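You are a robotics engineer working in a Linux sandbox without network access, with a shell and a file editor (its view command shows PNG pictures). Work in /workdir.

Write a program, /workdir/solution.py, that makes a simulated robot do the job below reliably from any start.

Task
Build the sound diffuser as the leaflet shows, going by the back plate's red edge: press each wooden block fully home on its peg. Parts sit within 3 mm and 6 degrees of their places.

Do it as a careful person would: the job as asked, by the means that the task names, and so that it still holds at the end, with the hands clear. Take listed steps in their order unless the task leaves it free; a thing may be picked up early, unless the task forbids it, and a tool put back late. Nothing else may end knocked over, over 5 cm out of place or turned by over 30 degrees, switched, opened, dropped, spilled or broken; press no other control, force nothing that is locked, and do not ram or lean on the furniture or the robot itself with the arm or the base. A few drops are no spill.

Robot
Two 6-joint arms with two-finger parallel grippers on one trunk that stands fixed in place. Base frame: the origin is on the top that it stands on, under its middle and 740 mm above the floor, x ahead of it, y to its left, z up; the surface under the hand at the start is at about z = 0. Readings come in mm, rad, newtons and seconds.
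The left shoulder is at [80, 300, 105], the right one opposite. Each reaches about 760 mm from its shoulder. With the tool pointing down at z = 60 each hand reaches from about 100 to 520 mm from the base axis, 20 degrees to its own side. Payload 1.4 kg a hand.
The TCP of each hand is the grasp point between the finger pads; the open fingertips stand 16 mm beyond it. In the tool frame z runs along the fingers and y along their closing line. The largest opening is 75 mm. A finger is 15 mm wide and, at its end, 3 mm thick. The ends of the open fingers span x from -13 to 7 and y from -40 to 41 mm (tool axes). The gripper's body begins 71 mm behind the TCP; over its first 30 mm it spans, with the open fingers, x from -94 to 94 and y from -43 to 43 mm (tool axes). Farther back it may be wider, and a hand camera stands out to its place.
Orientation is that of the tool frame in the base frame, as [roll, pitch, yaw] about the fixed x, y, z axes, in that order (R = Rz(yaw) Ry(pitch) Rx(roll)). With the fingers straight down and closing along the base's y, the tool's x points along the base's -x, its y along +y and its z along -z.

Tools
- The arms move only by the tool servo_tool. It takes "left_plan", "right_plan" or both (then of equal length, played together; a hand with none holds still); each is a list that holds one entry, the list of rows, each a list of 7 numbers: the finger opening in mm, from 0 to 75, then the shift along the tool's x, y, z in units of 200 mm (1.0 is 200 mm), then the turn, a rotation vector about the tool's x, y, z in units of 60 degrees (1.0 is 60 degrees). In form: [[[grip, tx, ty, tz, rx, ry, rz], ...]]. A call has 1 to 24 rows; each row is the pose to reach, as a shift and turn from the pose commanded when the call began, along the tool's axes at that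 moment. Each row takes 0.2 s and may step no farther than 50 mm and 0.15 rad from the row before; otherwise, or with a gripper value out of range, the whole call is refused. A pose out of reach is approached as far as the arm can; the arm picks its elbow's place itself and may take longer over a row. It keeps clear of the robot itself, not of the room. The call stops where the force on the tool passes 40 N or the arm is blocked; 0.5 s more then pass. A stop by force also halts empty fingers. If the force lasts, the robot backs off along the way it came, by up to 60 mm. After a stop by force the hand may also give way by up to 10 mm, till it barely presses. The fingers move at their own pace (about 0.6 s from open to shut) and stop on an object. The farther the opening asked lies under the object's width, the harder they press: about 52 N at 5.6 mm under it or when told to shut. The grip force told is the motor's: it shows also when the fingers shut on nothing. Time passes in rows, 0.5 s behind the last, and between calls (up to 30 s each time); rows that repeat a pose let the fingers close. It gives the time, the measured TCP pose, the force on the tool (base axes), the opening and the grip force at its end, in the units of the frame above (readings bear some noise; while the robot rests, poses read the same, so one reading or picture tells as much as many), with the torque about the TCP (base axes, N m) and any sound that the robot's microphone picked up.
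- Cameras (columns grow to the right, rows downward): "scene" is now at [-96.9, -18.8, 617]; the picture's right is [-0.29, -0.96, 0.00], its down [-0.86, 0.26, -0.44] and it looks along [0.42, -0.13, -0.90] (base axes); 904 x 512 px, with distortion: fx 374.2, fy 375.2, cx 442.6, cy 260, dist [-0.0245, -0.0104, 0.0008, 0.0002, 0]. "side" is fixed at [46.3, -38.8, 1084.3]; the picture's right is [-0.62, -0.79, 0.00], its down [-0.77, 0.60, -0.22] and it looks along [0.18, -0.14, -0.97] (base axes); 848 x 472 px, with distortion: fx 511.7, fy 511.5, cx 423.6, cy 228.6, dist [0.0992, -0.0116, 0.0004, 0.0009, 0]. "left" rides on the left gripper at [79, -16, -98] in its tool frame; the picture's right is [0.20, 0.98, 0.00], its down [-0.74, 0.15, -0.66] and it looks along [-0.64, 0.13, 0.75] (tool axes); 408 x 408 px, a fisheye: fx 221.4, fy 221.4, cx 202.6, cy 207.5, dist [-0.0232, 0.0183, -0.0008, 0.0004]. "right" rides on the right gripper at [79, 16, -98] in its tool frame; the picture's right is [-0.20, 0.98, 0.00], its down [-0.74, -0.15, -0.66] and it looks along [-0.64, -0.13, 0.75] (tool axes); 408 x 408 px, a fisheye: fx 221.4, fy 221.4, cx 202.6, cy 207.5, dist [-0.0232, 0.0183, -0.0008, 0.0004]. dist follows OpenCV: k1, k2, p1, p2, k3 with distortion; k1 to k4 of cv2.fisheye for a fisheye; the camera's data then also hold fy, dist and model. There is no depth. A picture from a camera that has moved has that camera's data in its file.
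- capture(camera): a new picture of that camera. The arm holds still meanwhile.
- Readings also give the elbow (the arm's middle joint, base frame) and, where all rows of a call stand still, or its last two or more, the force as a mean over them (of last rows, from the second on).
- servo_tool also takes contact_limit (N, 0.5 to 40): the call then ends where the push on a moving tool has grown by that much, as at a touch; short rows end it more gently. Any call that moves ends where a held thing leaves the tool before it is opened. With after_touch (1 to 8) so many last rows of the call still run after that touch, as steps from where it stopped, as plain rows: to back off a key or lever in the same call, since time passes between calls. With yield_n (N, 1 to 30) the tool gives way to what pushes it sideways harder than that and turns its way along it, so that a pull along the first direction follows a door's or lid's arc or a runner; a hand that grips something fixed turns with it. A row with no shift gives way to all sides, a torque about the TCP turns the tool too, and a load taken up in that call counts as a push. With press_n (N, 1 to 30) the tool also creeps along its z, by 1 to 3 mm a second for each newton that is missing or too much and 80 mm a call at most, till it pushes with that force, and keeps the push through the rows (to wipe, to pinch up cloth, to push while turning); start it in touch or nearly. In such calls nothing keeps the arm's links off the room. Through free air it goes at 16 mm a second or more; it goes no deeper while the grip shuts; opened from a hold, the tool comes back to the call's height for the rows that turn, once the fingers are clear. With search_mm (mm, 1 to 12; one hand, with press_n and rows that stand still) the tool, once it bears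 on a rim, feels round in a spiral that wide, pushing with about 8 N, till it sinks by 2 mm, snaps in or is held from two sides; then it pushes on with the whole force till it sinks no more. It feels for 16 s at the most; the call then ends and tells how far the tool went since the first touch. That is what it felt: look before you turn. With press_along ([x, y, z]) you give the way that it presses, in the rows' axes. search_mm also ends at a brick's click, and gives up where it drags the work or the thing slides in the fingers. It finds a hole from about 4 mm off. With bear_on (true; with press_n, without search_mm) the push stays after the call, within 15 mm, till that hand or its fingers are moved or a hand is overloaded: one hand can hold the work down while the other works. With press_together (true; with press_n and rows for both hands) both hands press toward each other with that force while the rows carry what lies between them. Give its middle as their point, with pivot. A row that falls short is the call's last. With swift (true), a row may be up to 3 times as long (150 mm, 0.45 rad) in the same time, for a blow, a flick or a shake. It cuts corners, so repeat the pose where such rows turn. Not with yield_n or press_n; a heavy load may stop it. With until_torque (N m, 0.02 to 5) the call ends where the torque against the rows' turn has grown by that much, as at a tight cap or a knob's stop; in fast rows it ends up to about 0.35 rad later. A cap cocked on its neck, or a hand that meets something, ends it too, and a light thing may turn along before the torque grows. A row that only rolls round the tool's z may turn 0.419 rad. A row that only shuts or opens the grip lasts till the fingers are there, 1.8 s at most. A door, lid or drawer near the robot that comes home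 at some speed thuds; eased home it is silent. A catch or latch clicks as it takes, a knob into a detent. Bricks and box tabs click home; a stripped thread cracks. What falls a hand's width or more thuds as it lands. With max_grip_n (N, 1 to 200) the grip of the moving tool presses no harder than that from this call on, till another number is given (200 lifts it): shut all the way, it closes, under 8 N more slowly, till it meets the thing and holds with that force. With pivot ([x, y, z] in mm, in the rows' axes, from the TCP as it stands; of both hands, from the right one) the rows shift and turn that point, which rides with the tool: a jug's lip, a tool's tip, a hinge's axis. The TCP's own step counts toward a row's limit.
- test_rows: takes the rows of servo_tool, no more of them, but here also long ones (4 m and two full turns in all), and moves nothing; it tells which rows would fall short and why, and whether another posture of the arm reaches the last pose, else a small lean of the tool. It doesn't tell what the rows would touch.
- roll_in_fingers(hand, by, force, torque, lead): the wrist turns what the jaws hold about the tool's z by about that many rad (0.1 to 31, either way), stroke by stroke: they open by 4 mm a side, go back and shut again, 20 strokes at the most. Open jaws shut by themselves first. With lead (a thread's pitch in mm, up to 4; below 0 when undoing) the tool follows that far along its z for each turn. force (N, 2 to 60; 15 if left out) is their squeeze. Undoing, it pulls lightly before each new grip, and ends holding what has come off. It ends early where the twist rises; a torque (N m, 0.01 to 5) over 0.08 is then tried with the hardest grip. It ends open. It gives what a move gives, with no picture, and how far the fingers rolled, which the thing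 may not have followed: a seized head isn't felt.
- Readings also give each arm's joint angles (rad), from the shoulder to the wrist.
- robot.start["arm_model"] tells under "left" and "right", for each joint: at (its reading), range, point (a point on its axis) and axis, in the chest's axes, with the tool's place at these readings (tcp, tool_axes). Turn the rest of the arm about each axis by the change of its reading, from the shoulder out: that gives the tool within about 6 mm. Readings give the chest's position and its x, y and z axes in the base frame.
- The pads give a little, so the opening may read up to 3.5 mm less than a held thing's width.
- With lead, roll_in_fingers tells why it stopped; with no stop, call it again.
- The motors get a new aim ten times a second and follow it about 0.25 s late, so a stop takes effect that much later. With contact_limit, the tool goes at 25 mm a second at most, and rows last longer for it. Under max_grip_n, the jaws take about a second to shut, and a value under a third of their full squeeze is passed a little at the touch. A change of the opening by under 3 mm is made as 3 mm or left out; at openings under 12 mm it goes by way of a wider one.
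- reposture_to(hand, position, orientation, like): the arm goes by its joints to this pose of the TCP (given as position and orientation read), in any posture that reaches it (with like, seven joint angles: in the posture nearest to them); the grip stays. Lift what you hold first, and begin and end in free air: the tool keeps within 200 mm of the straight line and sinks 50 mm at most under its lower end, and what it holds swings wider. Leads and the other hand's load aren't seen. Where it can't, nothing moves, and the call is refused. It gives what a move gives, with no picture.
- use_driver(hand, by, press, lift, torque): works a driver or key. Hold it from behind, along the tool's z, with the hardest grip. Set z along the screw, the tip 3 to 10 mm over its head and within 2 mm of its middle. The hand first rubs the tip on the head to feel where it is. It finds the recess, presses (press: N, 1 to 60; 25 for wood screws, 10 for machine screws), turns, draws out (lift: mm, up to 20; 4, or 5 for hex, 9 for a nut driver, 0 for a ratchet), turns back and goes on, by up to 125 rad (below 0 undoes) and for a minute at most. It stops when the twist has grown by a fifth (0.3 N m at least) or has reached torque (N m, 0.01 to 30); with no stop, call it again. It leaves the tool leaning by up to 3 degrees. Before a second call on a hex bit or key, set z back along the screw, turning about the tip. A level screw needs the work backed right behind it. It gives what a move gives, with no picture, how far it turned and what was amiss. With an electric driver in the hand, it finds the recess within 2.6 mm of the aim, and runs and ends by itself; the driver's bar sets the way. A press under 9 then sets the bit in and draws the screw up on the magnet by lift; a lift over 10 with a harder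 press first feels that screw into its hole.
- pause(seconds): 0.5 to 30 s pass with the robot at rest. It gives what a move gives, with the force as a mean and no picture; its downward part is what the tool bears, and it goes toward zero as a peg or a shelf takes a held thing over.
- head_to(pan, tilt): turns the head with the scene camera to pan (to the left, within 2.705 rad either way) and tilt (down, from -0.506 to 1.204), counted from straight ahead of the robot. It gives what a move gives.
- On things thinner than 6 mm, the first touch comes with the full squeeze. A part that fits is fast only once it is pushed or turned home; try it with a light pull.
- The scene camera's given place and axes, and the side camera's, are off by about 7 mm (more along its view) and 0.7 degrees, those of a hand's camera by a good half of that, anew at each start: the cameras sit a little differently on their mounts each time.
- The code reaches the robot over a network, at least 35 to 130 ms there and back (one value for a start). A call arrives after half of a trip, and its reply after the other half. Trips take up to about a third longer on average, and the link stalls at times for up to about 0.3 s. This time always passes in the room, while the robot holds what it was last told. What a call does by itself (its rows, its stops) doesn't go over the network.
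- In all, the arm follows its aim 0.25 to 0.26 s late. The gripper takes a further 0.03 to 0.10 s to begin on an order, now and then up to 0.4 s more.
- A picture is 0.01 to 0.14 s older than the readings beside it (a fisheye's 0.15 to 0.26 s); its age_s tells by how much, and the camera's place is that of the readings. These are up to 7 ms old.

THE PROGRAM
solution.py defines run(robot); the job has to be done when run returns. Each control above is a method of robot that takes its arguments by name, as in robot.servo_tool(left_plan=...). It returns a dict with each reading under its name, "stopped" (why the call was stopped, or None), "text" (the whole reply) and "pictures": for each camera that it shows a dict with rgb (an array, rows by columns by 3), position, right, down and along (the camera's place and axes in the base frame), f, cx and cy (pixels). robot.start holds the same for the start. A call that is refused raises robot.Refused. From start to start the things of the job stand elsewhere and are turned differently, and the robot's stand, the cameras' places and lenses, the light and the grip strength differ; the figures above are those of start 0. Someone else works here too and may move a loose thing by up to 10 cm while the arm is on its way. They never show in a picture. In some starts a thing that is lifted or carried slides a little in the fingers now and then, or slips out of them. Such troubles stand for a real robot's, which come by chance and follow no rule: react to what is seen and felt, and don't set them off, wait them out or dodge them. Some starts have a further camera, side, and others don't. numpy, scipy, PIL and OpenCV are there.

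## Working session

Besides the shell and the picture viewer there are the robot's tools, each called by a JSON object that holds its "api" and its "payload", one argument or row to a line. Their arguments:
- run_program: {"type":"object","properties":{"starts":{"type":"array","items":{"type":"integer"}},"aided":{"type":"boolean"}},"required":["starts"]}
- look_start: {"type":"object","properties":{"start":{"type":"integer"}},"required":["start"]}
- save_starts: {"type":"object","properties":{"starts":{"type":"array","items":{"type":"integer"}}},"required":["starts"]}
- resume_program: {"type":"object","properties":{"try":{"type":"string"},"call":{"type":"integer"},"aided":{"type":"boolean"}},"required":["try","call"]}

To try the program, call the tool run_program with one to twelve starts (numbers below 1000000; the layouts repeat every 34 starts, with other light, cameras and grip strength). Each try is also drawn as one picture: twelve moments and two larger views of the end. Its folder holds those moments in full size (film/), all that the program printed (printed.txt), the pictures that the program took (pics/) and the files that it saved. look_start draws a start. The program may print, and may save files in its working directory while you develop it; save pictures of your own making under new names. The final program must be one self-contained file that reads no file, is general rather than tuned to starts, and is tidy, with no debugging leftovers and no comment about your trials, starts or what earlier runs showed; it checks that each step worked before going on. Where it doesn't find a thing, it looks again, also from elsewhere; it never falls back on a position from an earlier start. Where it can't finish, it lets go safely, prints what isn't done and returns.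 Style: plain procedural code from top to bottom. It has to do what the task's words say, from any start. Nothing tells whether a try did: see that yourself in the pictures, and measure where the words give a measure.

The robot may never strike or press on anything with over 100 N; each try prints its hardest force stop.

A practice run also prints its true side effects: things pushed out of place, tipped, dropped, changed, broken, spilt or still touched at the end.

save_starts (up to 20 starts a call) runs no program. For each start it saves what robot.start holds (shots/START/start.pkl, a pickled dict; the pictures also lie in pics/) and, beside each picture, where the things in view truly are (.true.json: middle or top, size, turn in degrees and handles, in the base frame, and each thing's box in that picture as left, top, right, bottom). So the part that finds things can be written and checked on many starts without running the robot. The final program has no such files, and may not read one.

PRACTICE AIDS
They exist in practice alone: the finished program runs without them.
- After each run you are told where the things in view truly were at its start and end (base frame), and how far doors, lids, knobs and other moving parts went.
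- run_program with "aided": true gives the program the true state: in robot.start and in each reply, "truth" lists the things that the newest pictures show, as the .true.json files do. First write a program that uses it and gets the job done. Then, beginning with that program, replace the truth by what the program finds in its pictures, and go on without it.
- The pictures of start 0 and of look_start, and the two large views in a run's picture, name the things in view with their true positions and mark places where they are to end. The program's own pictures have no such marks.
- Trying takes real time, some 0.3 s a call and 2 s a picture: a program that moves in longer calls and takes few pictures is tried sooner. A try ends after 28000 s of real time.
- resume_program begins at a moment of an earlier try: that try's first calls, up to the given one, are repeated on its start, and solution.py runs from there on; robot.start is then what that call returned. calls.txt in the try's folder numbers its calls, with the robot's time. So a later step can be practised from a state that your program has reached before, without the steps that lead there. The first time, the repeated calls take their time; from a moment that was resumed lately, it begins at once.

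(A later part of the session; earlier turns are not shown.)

{"api": "run_program", "payload": {
  "starts": [100,101,102,103,104,105,107,108,109,110,111,112]
}}

```text
start 100: the program ran to its end; ended at 858 s after 658 calls; force stops 0; side effects: none; picture: runs/025_start100/film.png
truly, at the start (base frame, mm): orange diffuser block middle [347.0, -396.0, 37.0], turned 124.0 degrees; brown diffuser block middle [269.0, 8.0, 62.0], turned -87.0 degrees; beige diffuser block middle [293.0, -301.0, 25.0], turned -76.0 degrees; teal diffuser block middle [175.0, 21.0, 33.0], turned 128.0 degrees; teal diffuser block middle [271.0, 88.0, 50.0], turned -92.0 degrees; beige diffuser block middle [197.0, -327.0, 25.0], turned -92.0 degrees; brown diffuser block middle [259.0, -380.0, 33.0], turned 51.0 degrees; orange diffuser block middle [195.0, 89.0, 37.0], turned -89.0 degrees; brown diffuser block middle [271.0, -489.0, 62.0], turned -89.0 degrees; orange diffuser block middle [193.0, -487.0, 37.0], turned -89.0 degrees; beige diffuser block middle [418.0, 30.0, 25.0], turned -122.0 degrees; beige diffuser block middle [442.0, -347.0, 21.0], turned 5.0 degrees; teal diffuser block middle [410.0, 136.0, 33.0], turned -88.0 degrees; brown diffuser block middle [164.0, 156.0, 33.0], turned -164.0 degrees; teal diffuser block middle [185.0, -399.0, 33.0], turned -106.0 degrees; diffuser back plate middle [306.0, -160.0, 27.0], turned -90.0 degrees
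truly, at the end (base frame, mm): orange diffuser block middle [317.0, -183.0, 55.0], turned -90.0 degrees; brown diffuser block middle [362.0, -183.0, 80.0], turned 179.0 degrees; beige diffuser block middle [363.0, -93.0, 43.0], turned 0.0 degrees; teal diffuser block middle [273.0, -92.0, 68.0], turned 0.0 degrees; teal diffuser block middle [362.0, -138.0, 68.0], turned 180.0 degrees; beige diffuser block middle [227.0, -182.0, 43.0], turned -90.0 degrees; brown diffuser block middle [227.0, -137.0, 80.0], turned 180.0 degrees; orange diffuser block middle [272.0, -227.0, 55.0], turned 180.0 degrees; brown diffuser block middle [318.0, -93.0, 80.0], turned -91.0 degrees; orange diffuser block middle [228.0, -92.0, 55.0], turned 0.0 degrees; beige diffuser block middle [272.0, -137.0, 43.0], turned -90.0 degrees; beige diffuser block middle [317.0, -228.0, 43.0], turned 0.0 degrees; teal diffuser block middle [362.0, -228.0, 68.0], turned 90.0 degrees; brown diffuser block middle [272.0, -182.0, 80.0], turned 90.0 degrees; teal diffuser block middle [227.0, -227.0, 68.0], turned 90.0 degrees; orange t-shirt middle [306.0, -685.0, 36.0], its own corners (two of the hem, then the upper outer ends) [[310.0, -764.0, 5.0], [302.0, -692.0, 5.0], [404.0, -636.0, 5.0], [229.0, -740.0, 5.0]], the middle of its top edge [329.0, -601.0, 9.0], 20% lying open

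start 101: the program ran to its end; ended at 970 s after 742 calls; force stops 0; side effects: none; picture: runs/025_start101/film.png
truly, at the start (base frame, mm): orange diffuser block middle [375.0, -384.0, 37.0], turned 12.0 degrees; brown diffuser block middle [242.0, 15.0, 33.0], turned -107.0 degrees; beige diffuser block middle [289.0, -320.0, 25.0], turned 109.0 degrees; teal diffuser block middle [152.0, 20.0, 31.0], turned -180.0 degrees; teal diffuser block middle [275.0, 121.0, 33.0], turned -30.0 degrees; beige diffuser block middle [200.0, -296.0, 25.0], turned 94.0 degrees; brown diffuser block middle [270.0, -407.0, 62.0], turned -94.0 degrees; orange diffuser block middle [195.0, 89.0, 37.0], turned -89.0 degrees; brown diffuser block middle [323.0, -471.0, 33.0], turned 17.0 degrees; orange diffuser block middle [193.0, -487.0, 37.0], turned -89.0 degrees; beige diffuser block middle [345.0, 9.0, 25.0], turned -91.0 degrees; beige diffuser block middle [360.0, -299.0, 25.0], turned 94.0 degrees; teal diffuser block middle [418.0, 67.0, 33.0], turned -54.0 degrees; brown diffuser block middle [167.0, 149.0, 33.0], turned 176.0 degrees; teal diffuser block middle [174.0, -398.0, 33.0], turned -167.0 degrees; diffuser back plate middle [306.0, -160.0, 27.0], turned -90.0 degrees
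truly, at the end (base frame, mm): orange diffuser block middle [318.0, -183.0, 55.0], turned -180.0 degrees; brown diffuser block middle [273.0, -183.0, 80.0], turned -90.0 degrees; beige diffuser block middle [363.0, -93.0, 43.0], turned 90.0 degrees; teal diffuser block middle [363.0, -138.0, 68.0], turned 90.0 degrees; teal diffuser block middle [363.0, -228.0, 68.0], turned 90.0 degrees; beige diffuser block middle [228.0, -183.0, 43.0], turned -89.0 degrees; brown diffuser block middle [363.0, -183.0, 80.0], turned -90.0 degrees; orange diffuser block middle [273.0, -228.0, 55.0], turned -179.0 degrees; brown diffuser block middle [228.0, -138.0, 80.0], turned 91.0 degrees; orange diffuser block middle [228.0, -93.0, 55.0], turned 90.0 degrees; beige diffuser block middle [273.0, -138.0, 43.0], turned 180.0 degrees; beige diffuser block middle [318.0, -228.0, 43.0], turned -180.0 degrees; teal diffuser block middle [273.0, -93.0, 68.0], turned -89.0 degrees; brown diffuser block middle [318.0, -93.0, 80.0], turned 0.0 degrees; teal diffuser block middle [228.0, -228.0, 68.0], turned -90.0 degrees; orange t-shirt middle [306.0, -685.0, 36.0], its own corners (two of the hem, then the upper outer ends) [[310.0, -764.0, 5.0], [302.0, -692.0, 5.0], [404.0, -636.0, 5.0], [229.0, -740.0, 5.0]], the middle of its top edge [329.0, -601.0, 9.0], 20% lying open

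start 102: the program ran to its end; ended at 891 s after 661 calls; force stops 0; side effects: none; picture: runs/025_start102/film.png
truly, at the start (base frame, mm): orange diffuser block middle [363.0, -438.0, 37.0], turned -61.0 degrees; brown diffuser block middle [269.0, 8.0, 62.0], turned -87.0 degrees; beige diffuser block middle [269.0, -329.0, 25.0], turned -88.0 degrees; teal diffuser block middle [192.0, -1.0, 33.0], turned -88.0 degrees; teal diffuser block middle [258.0, 75.0, 33.0], turned -94.0 degrees; beige diffuser block middle [171.0, -331.0, 25.0], turned -20.0 degrees; brown diffuser block middle [270.0, -407.0, 62.0], turned -94.0 degrees; orange diffuser block middle [175.0, 73.0, 37.0], turned -107.0 degrees; brown diffuser block middle [290.0, -474.0, 33.0], turned 62.0 degrees; orange diffuser block middle [193.0, -487.0, 37.0], turned -89.0 degrees; beige diffuser block middle [428.0, 27.0, 25.0], turned 36.0 degrees; beige diffuser block middle [398.0, -329.0, 25.0], turned 166.0 degrees; teal diffuser block middle [385.0, 120.0, 33.0], turned -123.0 degrees; brown diffuser block middle [195.0, 169.0, 62.0], turned -88.0 degrees; teal diffuser block middle [193.0, -409.0, 50.0], turned -91.0 degrees; orange t-shirt middle [306.0, -685.0, 36.0], its own corners (two of the hem, then the upper outer ends) [[310.0, -764.0, 5.0], [302.0, -692.0, 5.0], [404.0, -636.0, 5.0], [229.0, -740.0, 5.0]], the middle of its top edge [329.0, -601.0, 9.0], 20% lying open
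truly, at the end (base frame, mm): orange diffuser block middle [318.0, -183.0, 55.0], turned 1.0 degrees; brown diffuser block middle [363.0, -183.0, 80.0], turned -179.0 degrees; beige diffuser block middle [273.0, -138.0, 43.0], turned 0.0 degrees; teal diffuser block middle [273.0, -93.0, 68.0], turned 90.0 degrees; teal diffuser block middle [228.0, -228.0, 68.0], turned 90.0 degrees; beige diffuser block middle [228.0, -183.0, 43.0], turned -179.0 degrees; brown diffuser block middle [273.0, -183.0, 80.0], turned -89.0 degrees; orange diffuser block middle [228.0, -93.0, 55.0], turned 90.0 degrees; brown diffuser block middle [228.0, -138.0, 80.0], turned 91.0 degrees; orange diffuser block middle [273.0, -228.0, 55.0], turned -90.0 degrees; beige diffuser block middle [318.0, -228.0, 43.0], turned 1.0 degrees; beige diffuser block middle [363.0, -93.0, 43.0], turned -180.0 degrees; teal diffuser block middle [363.0, -228.0, 68.0], turned 0.0 degrees; brown diffuser block middle [318.0, -93.0, 80.0], turned -179.0 degrees; teal diffuser block middle [363.0, -138.0, 68.0], turned -90.0 degrees; orange t-shirt middle [306.0, -685.0, 36.0], its own corners (two of the hem, then the upper outer ends) [[310.0, -764.0, 5.0], [302.0, -692.0, 5.0], [404.0, -636.0, 5.0], [229.0, -740.0, 5.0]], the middle of its top edge [329.0, -601.0, 9.0], 20% lying open

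start 103: the program ran to its end; ended at 1136 s after 827 calls; force stops 0; side effects: none; picture: runs/025_start103/film.png
truly, at the start (base frame, mm): orange diffuser block middle [369.0, -395.0, 37.0], turned -99.0 degrees; brown diffuser block middle [282.0, 48.0, 33.0], turned 177.0 degrees; beige diffuser block middle [269.0, -329.0, 25.0], turned -88.0 degrees; teal diffuser block middle [180.0, 10.0, 33.0], turned 113.0 degrees; teal diffuser block middle [258.0, 131.0, 33.0], turned -27.0 degrees; beige diffuser block middle [197.0, -327.0, 25.0], turned -92.0 degrees; brown diffuser block middle [232.0, -423.0, 33.0], turned 147.0 degrees; orange diffuser block middle [179.0, 76.0, 37.0], turned 150.0 degrees; brown diffuser block middle [330.0, -486.0, 33.0], turned 2.0 degrees; orange diffuser block middle [193.0, -487.0, 37.0], turned -89.0 degrees; beige diffuser block middle [372.0, 19.0, 25.0], turned 62.0 degrees; beige diffuser block middle [425.0, -325.0, 25.0], turned 93.0 degrees; teal diffuser block middle [417.0, 142.0, 33.0], turned 58.0 degrees; brown diffuser block middle [195.0, 169.0, 62.0], turned -88.0 degrees; teal diffuser block middle [146.0, -407.0, 29.0], turned 180.0 degrees; diffuser leaflet middle [577.0, -228.0, 133.0], turned -91.0 degrees
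truly, at the end (base frame, mm): orange diffuser block middle [317.0, -183.0, 55.0], turned 1.0 degrees; brown diffuser block middle [317.0, -93.0, 80.0], turned -90.0 degrees; beige diffuser block middle [317.0, -228.0, 43.0], turned 0.0 degrees; teal diffuser block middle [362.0, -228.0, 68.0], turned 90.0 degrees; teal diffuser block middle [272.0, -93.0, 68.0], turned -89.0 degrees; beige diffuser block middle [227.0, -183.0, 43.0], turned -90.0 degrees; brown diffuser block middle [272.0, -183.0, 80.0], turned -90.0 degrees; orange diffuser block middle [227.0, -93.0, 55.0], turned -179.0 degrees; brown diffuser block middle [227.0, -138.0, 80.0], turned 91.0 degrees; orange diffuser block middle [272.0, -228.0, 55.0], turned 0.0 degrees; beige diffuser block middle [272.0, -138.0, 43.0], turned 90.0 degrees; beige diffuser block middle [362.0, -93.0, 43.0], turned 90.0 degrees; teal diffuser block middle [362.0, -138.0, 68.0], turned 180.0 degrees; brown diffuser block middle [362.0, -183.0, 80.0], turned -180.0 degrees; teal diffuser block middle [227.0, -228.0, 68.0], turned -90.0 degrees; orange t-shirt middle [306.0, -685.0, 36.0], its own corners (two of the hem, then the upper outer ends) [[310.0, -764.0, 5.0], [302.0, -692.0, 5.0], [404.0, -636.0, 5.0], [229.0, -740.0, 5.0]], the middle of its top edge [329.0, -601.0, 9.0], 20% lying open

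start 104: the program ran to its end; ended at 989 s after 737 calls; force stops 0; side effects: none; picture: runs/025_start104/film.png
truly, at the start (base frame, mm): orange diffuser block middle [403.0, -447.0, 37.0], turned 132.0 degrees; brown diffuser block middle [292.0, 18.0, 33.0], turned -159.0 degrees; beige diffuser block middle [269.0, -329.0, 25.0], turned -88.0 degrees; teal diffuser block middle [197.0, 7.0, 50.0], turned -86.0 degrees; teal diffuser block middle [239.0, 95.0, 33.0], turned 161.0 degrees; beige diffuser block middle [197.0, -327.0, 25.0], turned -92.0 degrees; brown diffuser block middle [270.0, -425.0, 33.0], turned -17.0 degrees; orange diffuser block middle [105.0, 97.0, 21.0], turned -87.0 degrees; brown diffuser block middle [271.0, -489.0, 62.0], turned -89.0 degrees; orange diffuser block middle [177.0, -475.0, 37.0], turned 64.0 degrees; beige diffuser block middle [407.0, 20.0, 25.0], turned -14.0 degrees; beige diffuser block middle [350.0, -317.0, 25.0], turned -161.0 degrees; teal diffuser block middle [328.0, 148.0, 33.0], turned 107.0 degrees; brown diffuser block middle [195.0, 169.0, 62.0], turned -88.0 degrees; teal diffuser block middle [193.0, -409.0, 50.0], turned -91.0 degrees; orange t-shirt middle [306.0, -685.0, 36.0], its own corners (two of the hem, then the upper outer ends) [[310.0, -764.0, 5.0], [302.0, -692.0, 5.0], [404.0, -636.0, 5.0], [229.0, -740.0, 5.0]], the middle of its top edge [329.0, -601.0, 9.0], 20% lying open
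truly, at the end (base frame, mm): orange diffuser block middle [318.0, -183.0, 55.0], turned -90.0 degrees; brown diffuser block middle [273.0, -183.0, 80.0], turned 90.0 degrees; beige diffuser block middle [318.0, -228.0, 43.0], turned 0.0 degrees; teal diffuser block middle [363.0, -138.0, 68.0], turned 180.0 degrees; teal diffuser block middle [228.0, -228.0, 68.0], turned 90.0 degrees; beige diffuser block middle [228.0, -183.0, 43.0], turned 0.0 degrees; brown diffuser block middle [228.0, -138.0, 80.0], turned 90.0 degrees; orange diffuser block middle [228.0, -93.0, 55.0], turned 90.0 degrees; brown diffuser block middle [318.0, -93.0, 80.0], turned -91.0 degrees; orange diffuser block middle [273.0, -228.0, 55.0], turned -180.0 degrees; beige diffuser block middle [273.0, -138.0, 43.0], turned -90.0 degrees; beige diffuser block middle [363.0, -93.0, 43.0], turned -180.0 degrees; teal diffuser block middle [273.0, -93.0, 68.0], turned 0.0 degrees; brown diffuser block middle [363.0, -183.0, 80.0], turned -180.0 degrees; teal diffuser block middle [363.0, -228.0, 68.0], turned 0.0 degrees; orange t-shirt middle [306.0, -685.0, 36.0], its own corners (two of the hem, then the upper outer ends) [[310.0, -764.0, 5.0], [302.0, -692.0, 5.0], [404.0, -636.0, 5.0], [229.0, -740.0, 5.0]], the middle of its top edge [329.0, -601.0, 9.0], 20% lying open

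start 105: the program ran to its end; ended at 929 s after 692 calls; force stops 0; side effects: none; picture: runs/025_start105/film.png
truly, at the start (base frame, mm): orange diffuser block middle [374.0, -426.0, 37.0], turned 28.0 degrees; brown diffuser block middle [265.0, -8.0, 33.0], turned 94.0 degrees; beige diffuser block middle [269.0, -329.0, 25.0], turned -88.0 degrees; teal diffuser block middle [197.0, 7.0, 50.0], turned -86.0 degrees; teal diffuser block middle [271.0, 88.0, 50.0], turned -92.0 degrees; beige diffuser block middle [150.0, -272.0, 21.0], turned 101.0 degrees; brown diffuser block middle [259.0, -404.0, 33.0], turned -104.0 degrees; orange diffuser block middle [195.0, 89.0, 37.0], turned -89.0 degrees; brown diffuser block middle [287.0, -482.0, 33.0], turned -4.0 degrees; orange diffuser block middle [193.0, -487.0, 37.0], turned -89.0 degrees; beige diffuser block middle [404.0, -9.0, 25.0], turned -2.0 degrees; beige diffuser block middle [390.0, -314.0, 25.0], turned -8.0 degrees; teal diffuser block middle [404.0, 56.0, 33.0], turned -106.0 degrees; brown diffuser block middle [188.0, 150.0, 33.0], turned -175.0 degrees; teal diffuser block middle [193.0, -409.0, 50.0], turned -91.0 degrees; diffuser leaflet middle [553.0, -226.0, 133.0], turned -88.0 degrees
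truly, at the end (base frame, mm): orange diffuser block middle [317.0, -182.0, 55.0], turned 90.0 degrees; brown diffuser block middle [317.0, -92.0, 80.0], turned -90.0 degrees; beige diffuser block middle [317.0, -227.0, 43.0], turned -179.0 degrees; teal diffuser block middle [362.0, -137.0, 68.0], turned -180.0 degrees; teal diffuser block middle [362.0, -227.0, 68.0], turned 180.0 degrees; beige diffuser block middle [227.0, -183.0, 43.0], turned 0.0 degrees; brown diffuser block middle [272.0, -182.0, 80.0], turned -90.0 degrees; orange diffuser block middle [227.0, -93.0, 55.0], turned -90.0 degrees; brown diffuser block middle [227.0, -138.0, 80.0], turned 90.0 degrees; orange diffuser block middle [272.0, -227.0, 55.0], turned -89.0 degrees; beige diffuser block middle [272.0, -137.0, 43.0], turned -89.0 degrees; beige diffuser block middle [362.0, -92.0, 43.0], turned -89.0 degrees; teal diffuser block middle [227.0, -228.0, 68.0], turned 0.0 degrees; brown diffuser block middle [362.0, -182.0, 80.0], turned 0.0 degrees; teal diffuser block middle [272.0, -92.0, 68.0], turned 0.0 degrees; orange t-shirt middle [306.0, -685.0, 36.0], its own corners (two of the hem, then the upper outer ends) [[310.0, -764.0, 5.0], [302.0, -692.0, 5.0], [404.0, -636.0, 5.0], [229.0, -740.0, 5.0]], the middle of its top edge [329.0, -601.0, 9.0], 20% lying open

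start 107: the program ran to its end; ended at 891 s after 647 calls; force stops 0; side effects: none; picture: runs/025_start107/film.png
truly, at the start (base frame, mm): orange diffuser block middle [396.0, -442.0, 37.0], turned 14.0 degrees; brown diffuser block middle [269.0, 8.0, 62.0], turned -87.0 degrees; beige diffuser block middle [269.0, -329.0, 25.0], turned -88.0 degrees; teal diffuser block middle [197.0, 7.0, 50.0], turned -86.0 degrees; teal diffuser block middle [279.0, 139.0, 33.0], turned 163.0 degrees; beige diffuser block middle [167.0, -303.0, 25.0], turned 72.0 degrees; brown diffuser block middle [270.0, -407.0, 62.0], turned -94.0 degrees; orange diffuser block middle [194.0, 74.0, 37.0], turned 1.0 degrees; brown diffuser block middle [278.0, -469.0, 33.0], turned -179.0 degrees; orange diffuser block middle [193.0, -487.0, 37.0], turned -89.0 degrees; beige diffuser block middle [345.0, 9.0, 25.0], turned -91.0 degrees; beige diffuser block middle [421.0, -328.0, 25.0], turned -54.0 degrees; teal diffuser block middle [418.0, 85.0, 33.0], turned -56.0 degrees; brown diffuser block middle [195.0, 169.0, 62.0], turned -88.0 degrees; teal diffuser block middle [193.0, -409.0, 50.0], turned -91.0 degrees; orange t-shirt middle [306.0, -685.0, 36.0], its own corners (two of the hem, then the upper outer ends) [[310.0, -764.0, 5.0], [302.0, -692.0, 5.0], [404.0, -636.0, 5.0], [229.0, -740.0, 5.0]], the middle of its top edge [329.0, -601.0, 9.0], 20% lying open
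truly, at the end (base frame, mm): orange diffuser block middle [273.0, -228.0, 55.0], turned 90.0 degrees; brown diffuser block middle [318.0, -93.0, 80.0], turned -180.0 degrees; beige diffuser block middle [318.0, -228.0, 43.0], turned 90.0 degrees; teal diffuser block middle [363.0, -138.0, 68.0], turned -90.0 degrees; teal diffuser block middle [228.0, -228.0, 68.0], turned 90.0 degrees; beige diffuser block middle [228.0, -183.0, 43.0], turned -179.0 degrees; brown diffuser block middle [363.0, -183.0, 80.0], turned -89.0 degrees; orange diffuser block middle [318.0, -183.0, 55.0], turned 0.0 degrees; brown diffuser block middle [228.0, -138.0, 80.0], turned 91.0 degrees; orange diffuser block middle [228.0, -93.0, 55.0], turned 0.0 degrees; beige diffuser block middle [273.0, -138.0, 43.0], turned 1.0 degrees; beige diffuser block middle [363.0, -93.0, 43.0], turned -89.0 degrees; teal diffuser block middle [273.0, -93.0, 68.0], turned 0.0 degrees; brown diffuser block middle [273.0, -183.0, 80.0], turned -179.0 degrees; teal diffuser block middle [363.0, -228.0, 68.0], turned -90.0 degrees; orange t-shirt middle [306.0, -685.0, 36.0], its own corners (two of the hem, then the upper outer ends) [[310.0, -764.0, 5.0], [302.0, -692.0, 5.0], [404.0, -636.0, 5.0], [229.0, -740.0, 5.0]], the middle of its top edge [329.0, -601.0, 9.0], 20% lying open

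start 108: the program ran to its end; ended at 948 s after 734 calls; force stops 0; side effects: none; picture: runs/025_start108/film.png
truly, at the start (base frame, mm): orange diffuser block middle [404.0, -450.0, 37.0], turned -7.0 degrees; brown diffuser block middle [264.0, 18.0, 33.0], turned 149.0 degrees; beige diffuser block middle [263.0, -312.0, 25.0], turned 57.0 degrees; teal diffuser block middle [199.0, -8.0, 33.0], turned -36.0 degrees; teal diffuser block middle [271.0, 88.0, 50.0], turned -92.0 degrees; beige diffuser block middle [197.0, -327.0, 25.0], turned -92.0 degrees; brown diffuser block middle [328.0, -392.0, 33.0], turned -45.0 degrees; orange diffuser block middle [199.0, 65.0, 37.0], turned -90.0 degrees; brown diffuser block middle [271.0, -489.0, 62.0], turned -89.0 degrees; orange diffuser block middle [193.0, -487.0, 37.0], turned -89.0 degrees; beige diffuser block middle [425.0, 23.0, 25.0], turned -109.0 degrees; beige diffuser block middle [426.0, -347.0, 25.0], turned -86.0 degrees; teal diffuser block middle [345.0, 112.0, 33.0], turned -40.0 degrees; brown diffuser block middle [195.0, 169.0, 62.0], turned -88.0 degrees; teal diffuser block middle [179.0, -401.0, 33.0], turned 177.0 degrees; diffuser back plate middle [306.0, -160.0, 27.0], turned -90.0 degrees
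truly, at the end (base frame, mm): orange diffuser block middle [317.0, -183.0, 55.0], turned 90.0 degrees; brown diffuser block middle [272.0, -183.0, 80.0], turned 1.0 degrees; beige diffuser block middle [317.0, -228.0, 43.0], turned 0.0 degrees; teal diffuser block middle [273.0, -93.0, 68.0], turned 1.0 degrees; teal diffuser block middle [363.0, -138.0, 68.0], turned 179.0 degrees; beige diffuser block middle [227.0, -183.0, 43.0], turned -90.0 degrees; brown diffuser block middle [228.0, -138.0, 80.0], turned 90.0 degrees; orange diffuser block middle [228.0, -93.0, 55.0], turned 180.0 degrees; brown diffuser block middle [362.0, -183.0, 80.0], turned 0.0 degrees; orange diffuser block middle [272.0, -228.0, 55.0], turned -90.0 degrees; beige diffuser block middle [273.0, -138.0, 43.0], turned -179.0 degrees; beige diffuser block middle [363.0, -93.0, 43.0], turned -89.0 degrees; teal diffuser block middle [362.0, -228.0, 68.0], turned 180.0 degrees; brown diffuser block middle [318.0, -93.0, 80.0], turned 180.0 degrees; teal diffuser block middle [227.0, -228.0, 68.0], turned 90.0 degrees; orange t-shirt middle [306.0, -685.0, 36.0], its own corners (two of the hem, then the upper outer ends) [[310.0, -764.0, 5.0], [302.0, -692.0, 5.0], [404.0, -636.0, 5.0], [229.0, -740.0, 5.0]], the middle of its top edge [329.0, -601.0, 9.0], 20% lying open

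start 109: the program ran to its end; ended at 973 s after 741 calls; force stops 0; side effects: none; picture: runs/025_start109/film.png
truly, at the start (base frame, mm): orange diffuser block middle [345.0, -409.0, 37.0], turned -93.0 degrees; brown diffuser block middle [289.0, -14.0, 33.0], turned -34.0 degrees; beige diffuser block middle [269.0, -329.0, 25.0], turned -88.0 degrees; teal diffuser block middle [145.0, -2.0, 30.0], turned -180.0 degrees; teal diffuser block middle [314.0, 138.0, 33.0], turned 162.0 degrees; beige diffuser block middle [173.0, -312.0, 25.0], turned 65.0 degrees; brown diffuser block middle [270.0, -407.0, 62.0], turned -94.0 degrees; orange diffuser block middle [195.0, 89.0, 37.0], turned -89.0 degrees; brown diffuser block middle [325.0, -481.0, 33.0], turned 95.0 degrees; orange diffuser block middle [241.0, -484.0, 37.0], turned 136.0 degrees; beige diffuser block middle [404.0, -23.0, 25.0], turned 8.0 degrees; beige diffuser block middle [370.0, -323.0, 25.0], turned 94.0 degrees; teal diffuser block middle [395.0, 150.0, 33.0], turned 136.0 degrees; brown diffuser block middle [195.0, 169.0, 62.0], turned -88.0 degrees; teal diffuser block middle [162.0, -381.0, 33.0], turned -144.0 degrees; orange t-shirt middle [306.0, -685.0, 36.0], its own corners (two of the hem, then the upper outer ends) [[310.0, -764.0, 5.0], [302.0, -692.0, 5.0], [404.0, -636.0, 5.0], [229.0, -740.0, 5.0]], the middle of its top edge [329.0, -601.0, 9.0], 20% lying open
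truly, at the end (base frame, mm): orange diffuser block middle [227.0, -92.0, 55.0], turned 0.0 degrees; brown diffuser block middle [227.0, -137.0, 80.0], turned 90.0 degrees; beige diffuser block middle [272.0, -137.0, 43.0], turned 0.0 degrees; teal diffuser block middle [362.0, -138.0, 68.0], turned 90.0 degrees; teal diffuser block middle [272.0, -92.0, 68.0], turned 1.0 degrees; beige diffuser block middle [227.0, -182.0, 43.0], turned -91.0 degrees; brown diffuser block middle [362.0, -183.0, 80.0], turned -89.0 degrees; orange diffuser block middle [317.0, -182.0, 55.0], turned -90.0 degrees; brown diffuser block middle [272.0, -182.0, 80.0], turned 90.0 degrees; orange diffuser block middle [272.0, -227.0, 55.0], turned -90.0 degrees; beige diffuser block middle [317.0, -227.0, 43.0], turned -90.0 degrees; beige diffuser block middle [362.0, -93.0, 43.0], turned 90.0 degrees; teal diffuser block middle [362.0, -228.0, 68.0], turned 180.0 degrees; brown diffuser block middle [317.0, -92.0, 80.0], turned 180.0 degrees; teal diffuser block middle [227.0, -227.0, 68.0], turned 1.0 degrees; orange t-shirt middle [306.0, -685.0, 36.0], its own corners (two of the hem, then the upper outer ends) [[310.0, -764.0, 5.0], [302.0, -692.0, 5.0], [404.0, -636.0, 5.0], [229.0, -740.0, 5.0]], the middle of its top edge [329.0, -601.0, 9.0], 20% lying open

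start 110: the program ran to its end; ended at 867 s after 636 calls; force stops 0; side effects: none; picture: runs/025_start110/film.png
truly, at the start (base frame, mm): orange diffuser block middle [409.0, -446.0, 37.0], turned -35.0 degrees; brown diffuser block middle [280.0, 11.0, 33.0], turned 67.0 degrees; beige diffuser block middle [269.0, -329.0, 25.0], turned -88.0 degrees; teal diffuser block middle [148.0, -27.0, 31.0], turned -180.0 degrees; teal diffuser block middle [271.0, 88.0, 50.0], turned -92.0 degrees; beige diffuser block middle [162.0, -298.0, 25.0], turned -8.0 degrees; brown diffuser block middle [270.0, -407.0, 62.0], turned -94.0 degrees; orange diffuser block middle [195.0, 89.0, 37.0], turned -89.0 degrees; brown diffuser block middle [313.0, -485.0, 33.0], turned 142.0 degrees; orange diffuser block middle [193.0, -487.0, 37.0], turned -89.0 degrees; beige diffuser block middle [345.0, 9.0, 25.0], turned -91.0 degrees; beige diffuser block middle [364.0, -334.0, 25.0], turned -105.0 degrees; teal diffuser block middle [430.0, 52.0, 33.0], turned 14.0 degrees; brown diffuser block middle [195.0, 169.0, 62.0], turned -88.0 degrees; teal diffuser block middle [193.0, -409.0, 50.0], turned -91.0 degrees; orange t-shirt middle [306.0, -685.0, 36.0], its own corners (two of the hem, then the upper outer ends) [[310.0, -764.0, 5.0], [302.0, -692.0, 5.0], [404.0, -636.0, 5.0], [229.0, -740.0, 5.0]], the middle of its top edge [329.0, -601.0, 9.0], 20% lying open
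truly, at the end (base frame, mm): orange diffuser block middle [317.0, -183.0, 55.0], turned 90.0 degrees; brown diffuser block middle [272.0, -183.0, 80.0], turned 0.0 degrees; beige diffuser block middle [272.0, -138.0, 43.0], turned 1.0 degrees; teal diffuser block middle [227.0, -228.0, 68.0], turned 1.0 degrees; teal diffuser block middle [362.0, -138.0, 68.0], turned -180.0 degrees; beige diffuser block middle [227.0, -183.0, 43.0], turned 91.0 degrees; brown diffuser block middle [362.0, -183.0, 80.0], turned -90.0 degrees; orange diffuser block middle [227.0, -93.0, 55.0], turned -89.0 degrees; brown diffuser block middle [227.0, -138.0, 80.0], turned 90.0 degrees; orange diffuser block middle [272.0, -228.0, 55.0], turned 0.0 degrees; beige diffuser block middle [317.0, -228.0, 43.0], turned -90.0 degrees; beige diffuser block middle [362.0, -93.0, 43.0], turned -90.0 degrees; teal diffuser block middle [272.0, -93.0, 68.0], turned 1.0 degrees; brown diffuser block middle [317.0, -93.0, 80.0], turned -180.0 degrees; teal diffuser block middle [362.0, -228.0, 68.0], turned -89.0 degrees; orange t-shirt middle [306.0, -685.0, 36.0], its own corners (two of the hem, then the upper outer ends) [[310.0, -764.0, 5.0], [302.0, -692.0, 5.0], [404.0, -636.0, 5.0], [229.0, -740.0, 5.0]], the middle of its top edge [329.0, -601.0, 9.0], 20% lying open

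start 111: the program ran to its end; ended at 972 s after 741 calls; force stops 0; side effects: none; picture: runs/025_start111/film.png
truly, at the start (base frame, mm): orange diffuser block middle [361.0, -390.0, 37.0], turned 81.0 degrees; brown diffuser block middle [269.0, 8.0, 62.0], turned -87.0 degrees; beige diffuser block middle [269.0, -329.0, 25.0], turned -88.0 degrees; teal diffuser block middle [151.0, 21.0, 31.0], turned 180.0 degrees; teal diffuser block middle [271.0, 88.0, 50.0], turned -92.0 degrees; beige diffuser block middle [197.0, -327.0, 25.0], turned -92.0 degrees; brown diffuser block middle [270.0, -407.0, 62.0], turned -94.0 degrees; orange diffuser block middle [195.0, 89.0, 37.0], turned -89.0 degrees; brown diffuser block middle [271.0, -489.0, 62.0], turned -89.0 degrees; orange diffuser block middle [193.0, -487.0, 37.0], turned -89.0 degrees; beige diffuser block middle [373.0, 20.0, 25.0], turned 26.0 degrees; beige diffuser block middle [345.0, -329.0, 25.0], turned -91.0 degrees; teal diffuser block middle [342.0, 134.0, 33.0], turned 125.0 degrees; brown diffuser block middle [137.0, 177.0, 29.0], turned 180.0 degrees; teal diffuser block middle [193.0, -409.0, 50.0], turned -91.0 degrees; diffuser leaflet middle [561.0, -220.0, 133.0], turned -85.0 degrees
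truly, at the end (base frame, mm): orange diffuser block middle [317.0, -183.0, 55.0], turned -180.0 degrees; brown diffuser block middle [362.0, -183.0, 80.0], turned -180.0 degrees; beige diffuser block middle [272.0, -138.0, 43.0], turned -90.0 degrees; teal diffuser block middle [227.0, -228.0, 68.0], turned 90.0 degrees; teal diffuser block middle [362.0, -138.0, 68.0], turned -180.0 degrees; beige diffuser block middle [227.0, -183.0, 43.0], turned 1.0 degrees; brown diffuser block middle [272.0, -183.0, 80.0], turned -89.0 degrees; orange diffuser block middle [272.0, -228.0, 55.0], turned -90.0 degrees; brown diffuser block middle [317.0, -93.0, 80.0], turned 0.0 degrees; orange diffuser block middle [227.0, -93.0, 55.0], turned 90.0 degrees; beige diffuser block middle [317.0, -228.0, 43.0], turned -90.0 degrees; beige diffuser block middle [362.0, -93.0, 43.0], turned 1.0 degrees; teal diffuser block middle [272.0, -93.0, 68.0], turned 0.0 degrees; brown diffuser block middle [227.0, -138.0, 80.0], turned -89.0 degrees; teal diffuser block middle [362.0, -228.0, 68.0], turned -90.0 degrees; orange t-shirt middle [306.0, -685.0, 36.0], its own corners (two of the hem, then the upper outer ends) [[310.0, -764.0, 5.0], [302.0, -692.0, 5.0], [404.0, -636.0, 5.0], [229.0, -740.0, 5.0]], the middle of its top edge [329.0, -601.0, 9.0], 20% lying open

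start 112: the program ran to its end; ended at 937 s after 668 calls; force stops 0; side effects: none; picture: runs/025_start112/film.png
truly, at the start (base frame, mm): orange diffuser block middle [379.0, -469.0, 37.0], turned 176.0 degrees; brown diffuser block middle [269.0, 8.0, 62.0], turned -87.0 degrees; beige diffuser block middle [269.0, -329.0, 25.0], turned -88.0 degrees; teal diffuser block middle [172.0, 29.0, 33.0], turned -169.0 degrees; teal diffuser block middle [271.0, 88.0, 50.0], turned -92.0 degrees; beige diffuser block middle [197.0, -327.0, 25.0], turned -92.0 degrees; brown diffuser block middle [270.0, -407.0, 62.0], turned -94.0 degrees; orange diffuser block middle [173.0, 103.0, 37.0], turned 61.0 degrees; brown diffuser block middle [271.0, -489.0, 62.0], turned -89.0 degrees; orange diffuser block middle [193.0, -487.0, 37.0], turned -89.0 degrees; beige diffuser block middle [352.0, -10.0, 25.0], turned 124.0 degrees; beige diffuser block middle [439.0, -372.0, 22.0], turned -142.0 degrees; teal diffuser block middle [366.0, 128.0, 33.0], turned -171.0 degrees; brown diffuser block middle [195.0, 169.0, 62.0], turned -88.0 degrees; teal diffuser block middle [162.0, -417.0, 33.0], turned 177.0 degrees; orange t-shirt middle [306.0, -685.0, 36.0], its own corners (two of the hem, then the upper outer ends) [[310.0, -764.0, 5.0], [302.0, -692.0, 5.0], [404.0, -636.0, 5.0], [229.0, -740.0, 5.0]], the middle of its top edge [329.0, -601.0, 9.0], 20% lying open
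truly, at the end (base frame, mm): orange diffuser block middle [272.0, -228.0, 55.0], turned -90.0 degrees; brown diffuser block middle [362.0, -183.0, 80.0], turned -180.0 degrees; beige diffuser block middle [317.0, -228.0, 43.0], turned 90.0 degrees; teal diffuser block middle [362.0, -228.0, 68.0], turned 90.0 degrees; teal diffuser block middle [362.0, -138.0, 68.0], turned 180.0 degrees; beige diffuser block middle [227.0, -183.0, 43.0], turned -180.0 degrees; brown diffuser block middle [272.0, -183.0, 80.0], turned -90.0 degrees; orange diffuser block middle [317.0, -183.0, 55.0], turned 90.0 degrees; brown diffuser block middle [227.0, -138.0, 80.0], turned 0.0 degrees; orange diffuser block middle [227.0, -93.0, 55.0], turned 0.0 degrees; beige diffuser block middle [362.0, -93.0, 43.0], turned 90.0 degrees; beige diffuser block middle [272.0, -138.0, 43.0], turned -179.0 degrees; teal diffuser block middle [272.0, -93.0, 68.0], turned 0.0 degrees; brown diffuser block middle [317.0, -93.0, 80.0], turned -180.0 degrees; teal diffuser block middle [227.0, -228.0, 68.0], turned 90.0 degrees; orange t-shirt middle [306.0, -685.0, 36.0], its own corners (two of the hem, then the upper outer ends) [[310.0, -764.0, 5.0], [302.0, -692.0, 5.0], [404.0, -636.0, 5.0], [229.0, -740.0, 5.0]], the middle of its top edge [329.0, -601.0, 9.0], 20% lying open
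```

```bash
cd /workdir && ls runs/025_start100 runs/025_start100/film | head -40; for d in runs/025_*; do echo "== $d: $(cat $d/printed.txt | tr '\n' '|')"; done; head -5 runs/025_start100/calls.txt | cut -c1-300; grep -l "truly" -r runs/025_start100 | head
```

```text
runs/025_start100:
calls.txt
film
film.png
pics
printed.txt
solution.py

runs/025_start100/film:
00_0s.png
01_33s.png
02_64s.png
03_107s.png
04_157s.png
05_221s.png
06_275s.png
07_382s.png
08_529s.png
09_691s.png
10_769s.png
11_858s.png
== runs/025_start100: 
== runs/025_start101: 
== runs/025_start102: 
== runs/025_start103: 
== runs/025_start104: 
== runs/025_start105: 
== runs/025_start107: 
== runs/025_start108: 
== runs/025_start109: 
== runs/025_start110: 
== runs/025_start111: 
== runs/025_start112: 
1 1.2 s head_to
2 1.2 s capture
3 2.6 s servo_tool
4 6.6 s servo_tool
5 7.3 s servo_tool
```

View /workdir/runs/025_start103/film.png

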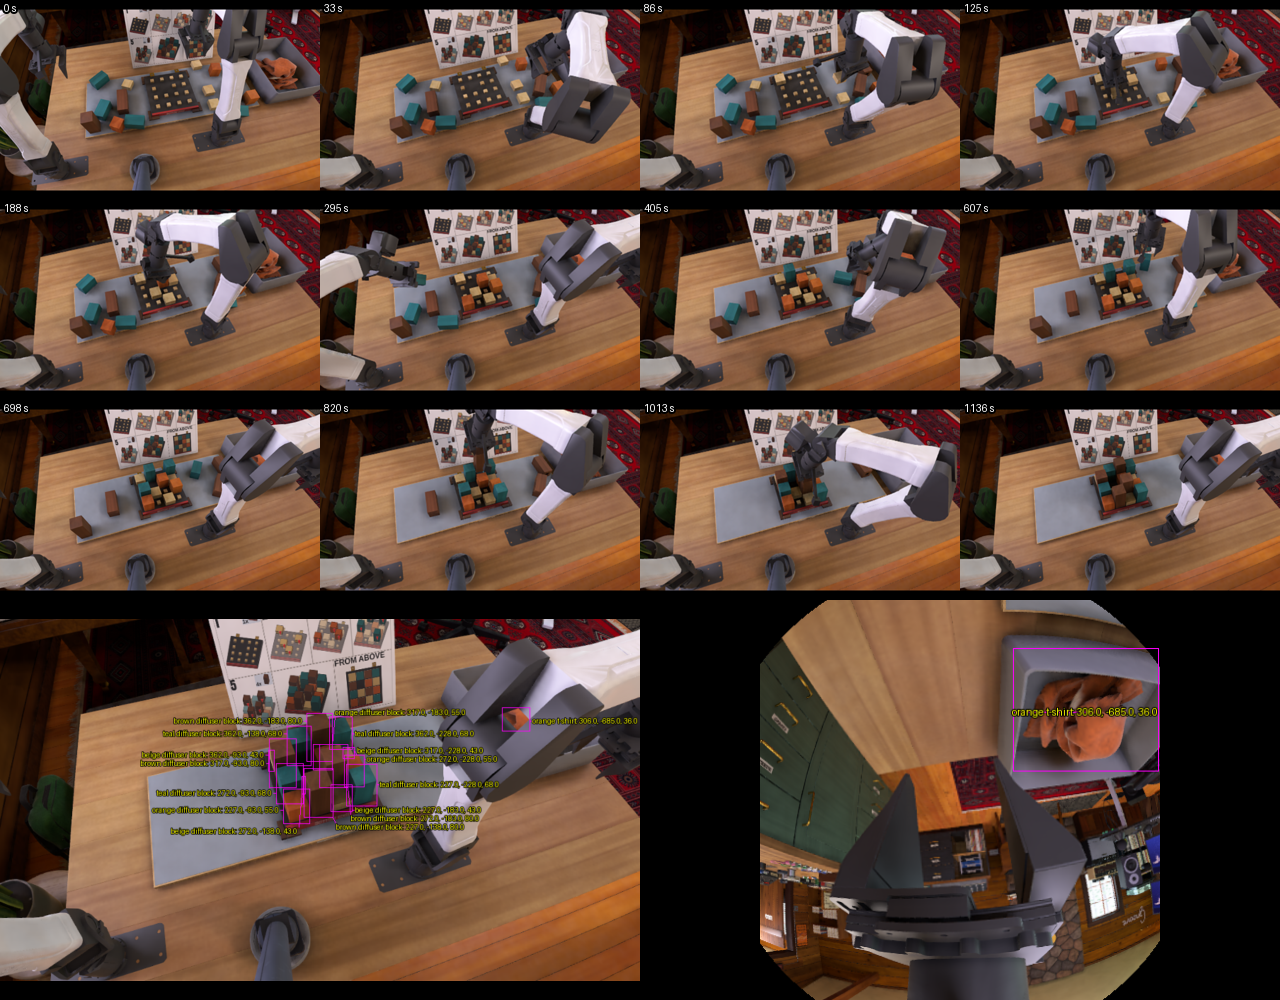

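```bash
cd /workdir && cat > /tmp/ends025.txt <<'E'
100 o 317 -183 55 -90;r 362 -183 80 179;b 363 -93 43 0;t 273 -92 68 0;t 362 -138 68 180;b 227 -182 43 -90;r 227 -137 80 180;o 272 -227 55 180;r 318 -93 80 -91;o 228 -92 55 0;b 272 -137 43 -90;b 317 -228 43 0;t 362 -228 68 90;r 272 -182 80 90;t 227 -227 68 90
101 o 318 -183 55 -180;r 273 -183 80 -90;b 363 -93 43 90;t 363 -138 68 90;t 363 -228 68 90;b 228 -183 43 -89;r 363 -183 80 -90;o 273 -228 55 -179;r 228 -138 80 91;o 228 -93 55 90;b 273 -138 43 180;b 318 -228 43 -180;t 273 -93 68 -89;r 318 -93 80 0;t 228 -228 68 -90
102 o 318 -183 55 1;r 363 -183 80 -179;b 273 -138 43 0;t 273 -93 68 90;t 228 -228 68 90;b 228 -183 43 -179;r 273 -183 80 -89;o 228 -93 55 90;r 228 -138 80 91;o 273 -228 55 -90;b 318 -228 43 1;b 363 -93 43 -180;t 363 -228 68 0;r 318 -93 80 -179;t 363 -138 68 -90
103 o 317 -183 55 1;r 317 -93 80 -90;b 317 -228 43 0;t 362 -228 68 90;t 272 -93 68 -89;b 227 -183 43 -90;r 272 -183 80 -90;o 227 -93 55 -179;r 227 -138 80 91;o 272 -228 55 0;b 272 -138 43 90;b 362 -93 43 90;t 362 -138 68 180;r 362 -183 80 -180;t 227 -228 68 -90
104 o 318 -183 55 -90;r 273 -183 80 90;b 318 -228 43 0;t 363 -138 68 180;t 228 -228 68 90;b 228 -183 43 0;r 228 -138 80 90;o 228 -93 55 90;r 318 -93 80 -91;o 273 -228 55 -180;b 273 -138 43 -90;b 363 -93 43 -180;t 273 -93 68 0;r 363 -183 80 -180;t 363 -228 68 0
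105 o 317 -182 55 90;r 317 -92 80 -90;b 317 -227 43 -179;t 362 -137 68 -180;t 362 -227 68 180;b 227 -183 43 0;r 272 -182 80 -90;o 227 -93 55 -90;r 227 -138 80 90;o 272 -227 55 -89;b 272 -137 43 -89;b 362 -92 43 -89;t 227 -228 68 0;r 362 -182 80 0;t 272 -92 68 0
107 o 273 -228 55 90;r 318 -93 80 -180;b 318 -228 43 90;t 363 -138 68 -90;t 228 -228 68 90;b 228 -183 43 -179;r 363 -183 80 -89;o 318 -183 55 0;r 228 -138 80 91;o 228 -93 55 0;b 273 -138 43 1;b 363 -93 43 -89;t 273 -93 68 0;r 273 -183 80 -179;t 363 -228 68 -90
108 o 317 -183 55 90;r 272 -183 80 1;b 317 -228 43 0;t 273 -93 68 1;t 363 -138 68 179;b 227 -183 43 -90;r 228 -138 80 90;o 228 -93 55 180;r 362 -183 80 0;o 272 -228 55 -90;b 273 -138 43 -179;b 363 -93 43 -89;t 362 -228 68 180;r 318 -93 80 180;t 227 -228 68 90
109 o 227 -92 55 0;r 227 -137 80 90;b 272 -137 43 0;t 362 -138 68 90;t 272 -92 68 1;b 227 -182 43 -91;r 362 -183 80 -89;o 317 -182 55 -90;r 272 -182 80 90;o 272 -227 55 -90;b 317 -227 43 -90;b 362 -93 43 90;t 362 -228 68 180;r 317 -92 80 180;t 227 -227 68 1
110 o 317 -183 55 90;r 272 -183 80 0;b 272 -138 43 1;t 227 -228 68 1;t 362 -138 68 -180;b 227 -183 43 91;r 362 -183 80 -90;o 227 -93 55 -89;r 227 -138 80 90;o 272 -228 55 0;b 317 -228 43 -90;b 362 -93 43 -90;t 272 -93 68 1;r 317 -93 80 -180;t 362 -228 68 -89
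111 o 317 -183 55 -180;r 362 -183 80 -180;b 272 -138 43 -90;t 227 -228 68 90;t 362 -138 68 -180;b 227 -183 43 1;r 272 -183 80 -89;o 272 -228 55 -90;r 317 -93 80 0;o 227 -93 55 90;b 317 -228 43 -90;b 362 -93 43 1;t 272 -93 68 0;r 227 -138 80 -89;t 362 -228 68 -90
112 o 272 -228 55 -90;r 362 -183 80 -180;b 317 -228 43 90;t 362 -228 68 90;t 362 -138 68 180;b 227 -183 43 -180;r 272 -183 80 -90;o 317 -183 55 90;r 227 -138 80 0;o 227 -93 55 0;b 362 -93 43 90;b 272 -138 43 -179;t 272 -93 68 0;r 317 -93 80 -180;t 227 -228 68 90
E
python3 - <<'P'
import numpy as np
D=['btrt','r-ob','tbro','orbt']; Z=dict(b=43,o=55,t=68,r=80)
want={(i,j):(D[i][j],np.array([362-45*i,-160+66-45*j+0.5,Z.get(D[i][j],0)])) for i in range(4) for j in range(4) if D[i][j]!='-'}
for l in open('/tmp/ends025.txt'):
    s,rest=l.split(' ',1); got=[x.split() for x in rest.strip().split(';')]
    ok=0;w=0;wz=0;wa=0
    for k,(c,p) in want.items():
        m=[g for g in got if g[0]==c and np.linalg.norm(np.array(g[1:4],float)-p)<3]
        if len(m)==1:
            g=m[0]; a=abs((float(g[4])+45)%90-45); ok+=a<6
            w=max(w,np.linalg.norm(np.array(g[1:4],float)-p)); wz=max(wz,abs(float(g[3])-p[2])); wa=max(wa,a)
    print(s,ok,'of 15; worst %.1f mm, height %.0f mm, %.0f deg'%(w,wz,wa))
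P
ls runs/025_start103/pics | wc -l; ls runs/025_start103/pics | head; awk '{print $4}' runs/025_start103/calls.txt | sort | uniq -c; cut -d' ' -f5- runs/025_start103/calls.txt | sort | uniq -c | sort -rn | head
```

```text
100 15 of 15; worst 1.8 mm, height 0 mm, 1 deg
101 15 of 15; worst 1.1 mm, height 0 mm, 1 deg
102 15 of 15; worst 1.1 mm, height 0 mm, 1 deg
103 15 of 15; worst 0.5 mm, height 0 mm, 1 deg
104 15 of 15; worst 1.1 mm, height 0 mm, 1 deg
105 15 of 15; worst 1.5 mm, height 0 mm, 1 deg
107 15 of 15; worst 1.1 mm, height 0 mm, 1 deg
108 15 of 15; worst 1.1 mm, height 0 mm, 1 deg
109 15 of 15; worst 1.5 mm, height 0 mm, 1 deg
110 15 of 15; worst 0.5 mm, height 0 mm, 1 deg
111 15 of 15; worst 0.5 mm, height 0 mm, 1 deg
112 15 of 15; worst 0.5 mm, height 0 mm, 1 deg
420
000_left.json
000_left.png
000_right.json
000_right.png
000_scene.json
000_scene.png
000_side.json
000_side.png
002_scene.json
002_scene.png
    206 capture
      1 head_to
      6 reposture_to
    482 servo_tool
    132 test_rows
    827 
```

```bash
cd /workdir && sed -n 1,140p solution.py
```

```text
"""Build the sound diffuser: press fifteen wooden blocks onto the pegs of the back plate.

Units are mm and rad. Poses are 4x4 matrices in the base frame. A block's own z runs from its
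socket to its top. All things are modelled as boxes, whose edges are fitted to the pictures.
"""
import functools

import cv2
import numpy as np
from scipy.spatial.transform import Rotation

# ---------------------------------------------------------------- the kit

# The leaflet's steps in their order, and its view from above (red edge at the bottom).
STEPS = ("beige", "orange", "teal", "brown")
DESIGN = (("beige", "teal", "brown", "teal"),
          ("brown", None, "orange", "beige"),
          ("teal", "beige", "brown", "orange"),
          ("orange", "brown", "beige", "teal"))
LENGTH = {"beige": 25.0, "orange": 50.0, "teal": 75.0, "brown": 100.0}
SIDE = 41.6
PITCH = 45.0
CELLS = [(r, c) for r in range(4) for c in range(4) if DESIGN[r][c]]
PEG_XY = {(r, c): np.array([1.5 - r, 1.5 - c]) * PITCH for r, c in CELLS}
PEG_HALF, PLATE_HALF, STRIP = 7.7, 98.7, 8.0
BOARD_HALF = (135.0, 370.0)
BOARD_TOP, PLATE_TOP, PEG_HEIGHT = 12.0, 30.9, 10.1
LEAFLET_SIZE, LEAFLET_LEAN = (420.0, 297.0), 0.468

# Colours as seen beside the grey board: mean and spread of redness, yellowness and lightness.
MATERIALS = {
    "beige": ((0.057, 0.41, 0.10), (0.030, 0.065, 0.50)),
    "orange": ((0.410, 0.67, -0.45), (0.065, 0.140, 0.50)),
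    "teal": ((-0.680, -0.03, -0.45), (0.150, 0.080, 0.55)),
    "brown": ((0.318, 0.28, -0.70), (0.048, 0.090, 0.50)),
    "red": ((0.950, 0.04, -0.45), (0.140, 0.080, 0.45)),
    "board": ((0.000, 0.00, 0.00), (0.030, 0.060, 0.45)),
    "plate": ((0.050, -0.01, -0.85), (0.040, 0.070, 0.40)),
    "table": ((0.193, 0.43, -0.25), (0.026, 0.060, 0.45)),
}
MATERIAL_INDEX = {name: i for i, name in enumerate(MATERIALS)}

EX, EY, EZ = np.eye(3)
DEG = np.pi / 180


# ---------------------------------------------------------------- geometry

def rot(vector):
    return cv2.Rodrigues(np.asarray(vector, float))[0]


def rotvec(matrix):
    return Rotation.from_matrix(matrix).as_rotvec()


def frame(rotation, position):
    pose = np.eye(4)
    pose[:3, :3] = rotation
    pose[:3, 3] = position
    return pose


def shift(vector):
    return frame(np.eye(3), vector)


def inv(pose):
    return frame(pose[:3, :3].T, -pose[:3, :3].T @ pose[:3, 3])


def apply(pose, points):
    return points @ pose[:3, :3].T + pose[:3, 3]


def apply_each(poses, points):
    return points @ poses[:, :3, :3].transpose(0, 2, 1) + poses[:, None, :3, 3]


def nudge(pose, step):
    """Shift a pose and turn it about its own origin, both along the base axes."""
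    return frame(rot(step[3:]) @ pose[:3, :3], pose[:3, 3] + step[:3])


def offset(to, origin):
    """The step that nudges one pose onto another."""
    return np.r_[to[:3, 3] - origin[:3, 3], rotvec(to[:3, :3] @ origin[:3, :3].T)]


def distance(pose, other):
    return np.linalg.norm(pose[..., :3, 3] - other[..., :3, 3], axis=-1)


def spread(shifts, degrees, axes=np.eye(3)):
    """Covariance of a pose from its standard deviations along the given axes."""
    both = np.kron(np.eye(2), axes)
    return both @ np.diag(np.r_[np.ones(3) * shifts, np.ones(3) * degrees * DEG] ** 2) @ both.T


def make_box(kind, pose, half, cov=None):
    return {"kind": kind, "pose": pose, "half": np.array(half, float), "cov": cov}


def make_block(kind, pose, cov=None):
    return make_box(kind, pose, (SIDE / 2, SIDE / 2, LENGTH[kind] / 2 - 0.15), cov)


def span_box(kind, origin, low, high):
    low, high = np.array(low, float), np.array(high, float)
    return make_box(kind, origin @ shift((low + high) / 2), (high - low) / 2)


def corners(box):
    signs = np.array([(x, y, z) for x in (-1, 1) for y in (-1, 1) for z in (-1, 1)])
    return apply(box["pose"], signs * box["half"])


def stack(boxes):
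    return np.array([b["pose"] for b in boxes]), np.array([b["half"] for b in boxes])


def ray_entry(eye, points, boxes):
    """Where the ray from the eye to each point enters each box, as a fraction of the way."""
    poses, halves = stack(boxes)
    origin = np.einsum("nij,ni->jn", poses[:, :3, :3], eye - poses[:, :3, 3])
    near, far = 0.0, np.inf
    for axis in range(3):
        way = (points - eye) @ poses[:, :3, axis].T + 1e-9
        middle, reach = -origin[axis] / way, (halves[:, axis] + 0.2) / np.abs(way)
        near, far = np.maximum(near, middle - reach), np.minimum(far, middle + reach)
    return np.where(near < far, near, np.inf)


def box_distance(points, box):
    """Signed distance of points from a box."""
    excess = np.abs((points - box["pose"][:3, 3]) @ box["pose"][:3, :3]) - box["half"]
    x, y, z = excess[..., 0], excess[..., 1], excess[..., 2]
    outside = np.sqrt(np.maximum(x, 0) ** 2 + np.maximum(y, 0) ** 2 + np.maximum(z, 0) ** 2)
    return outside + np.minimum(np.maximum(np.maximum(x, y), z), 0)
```

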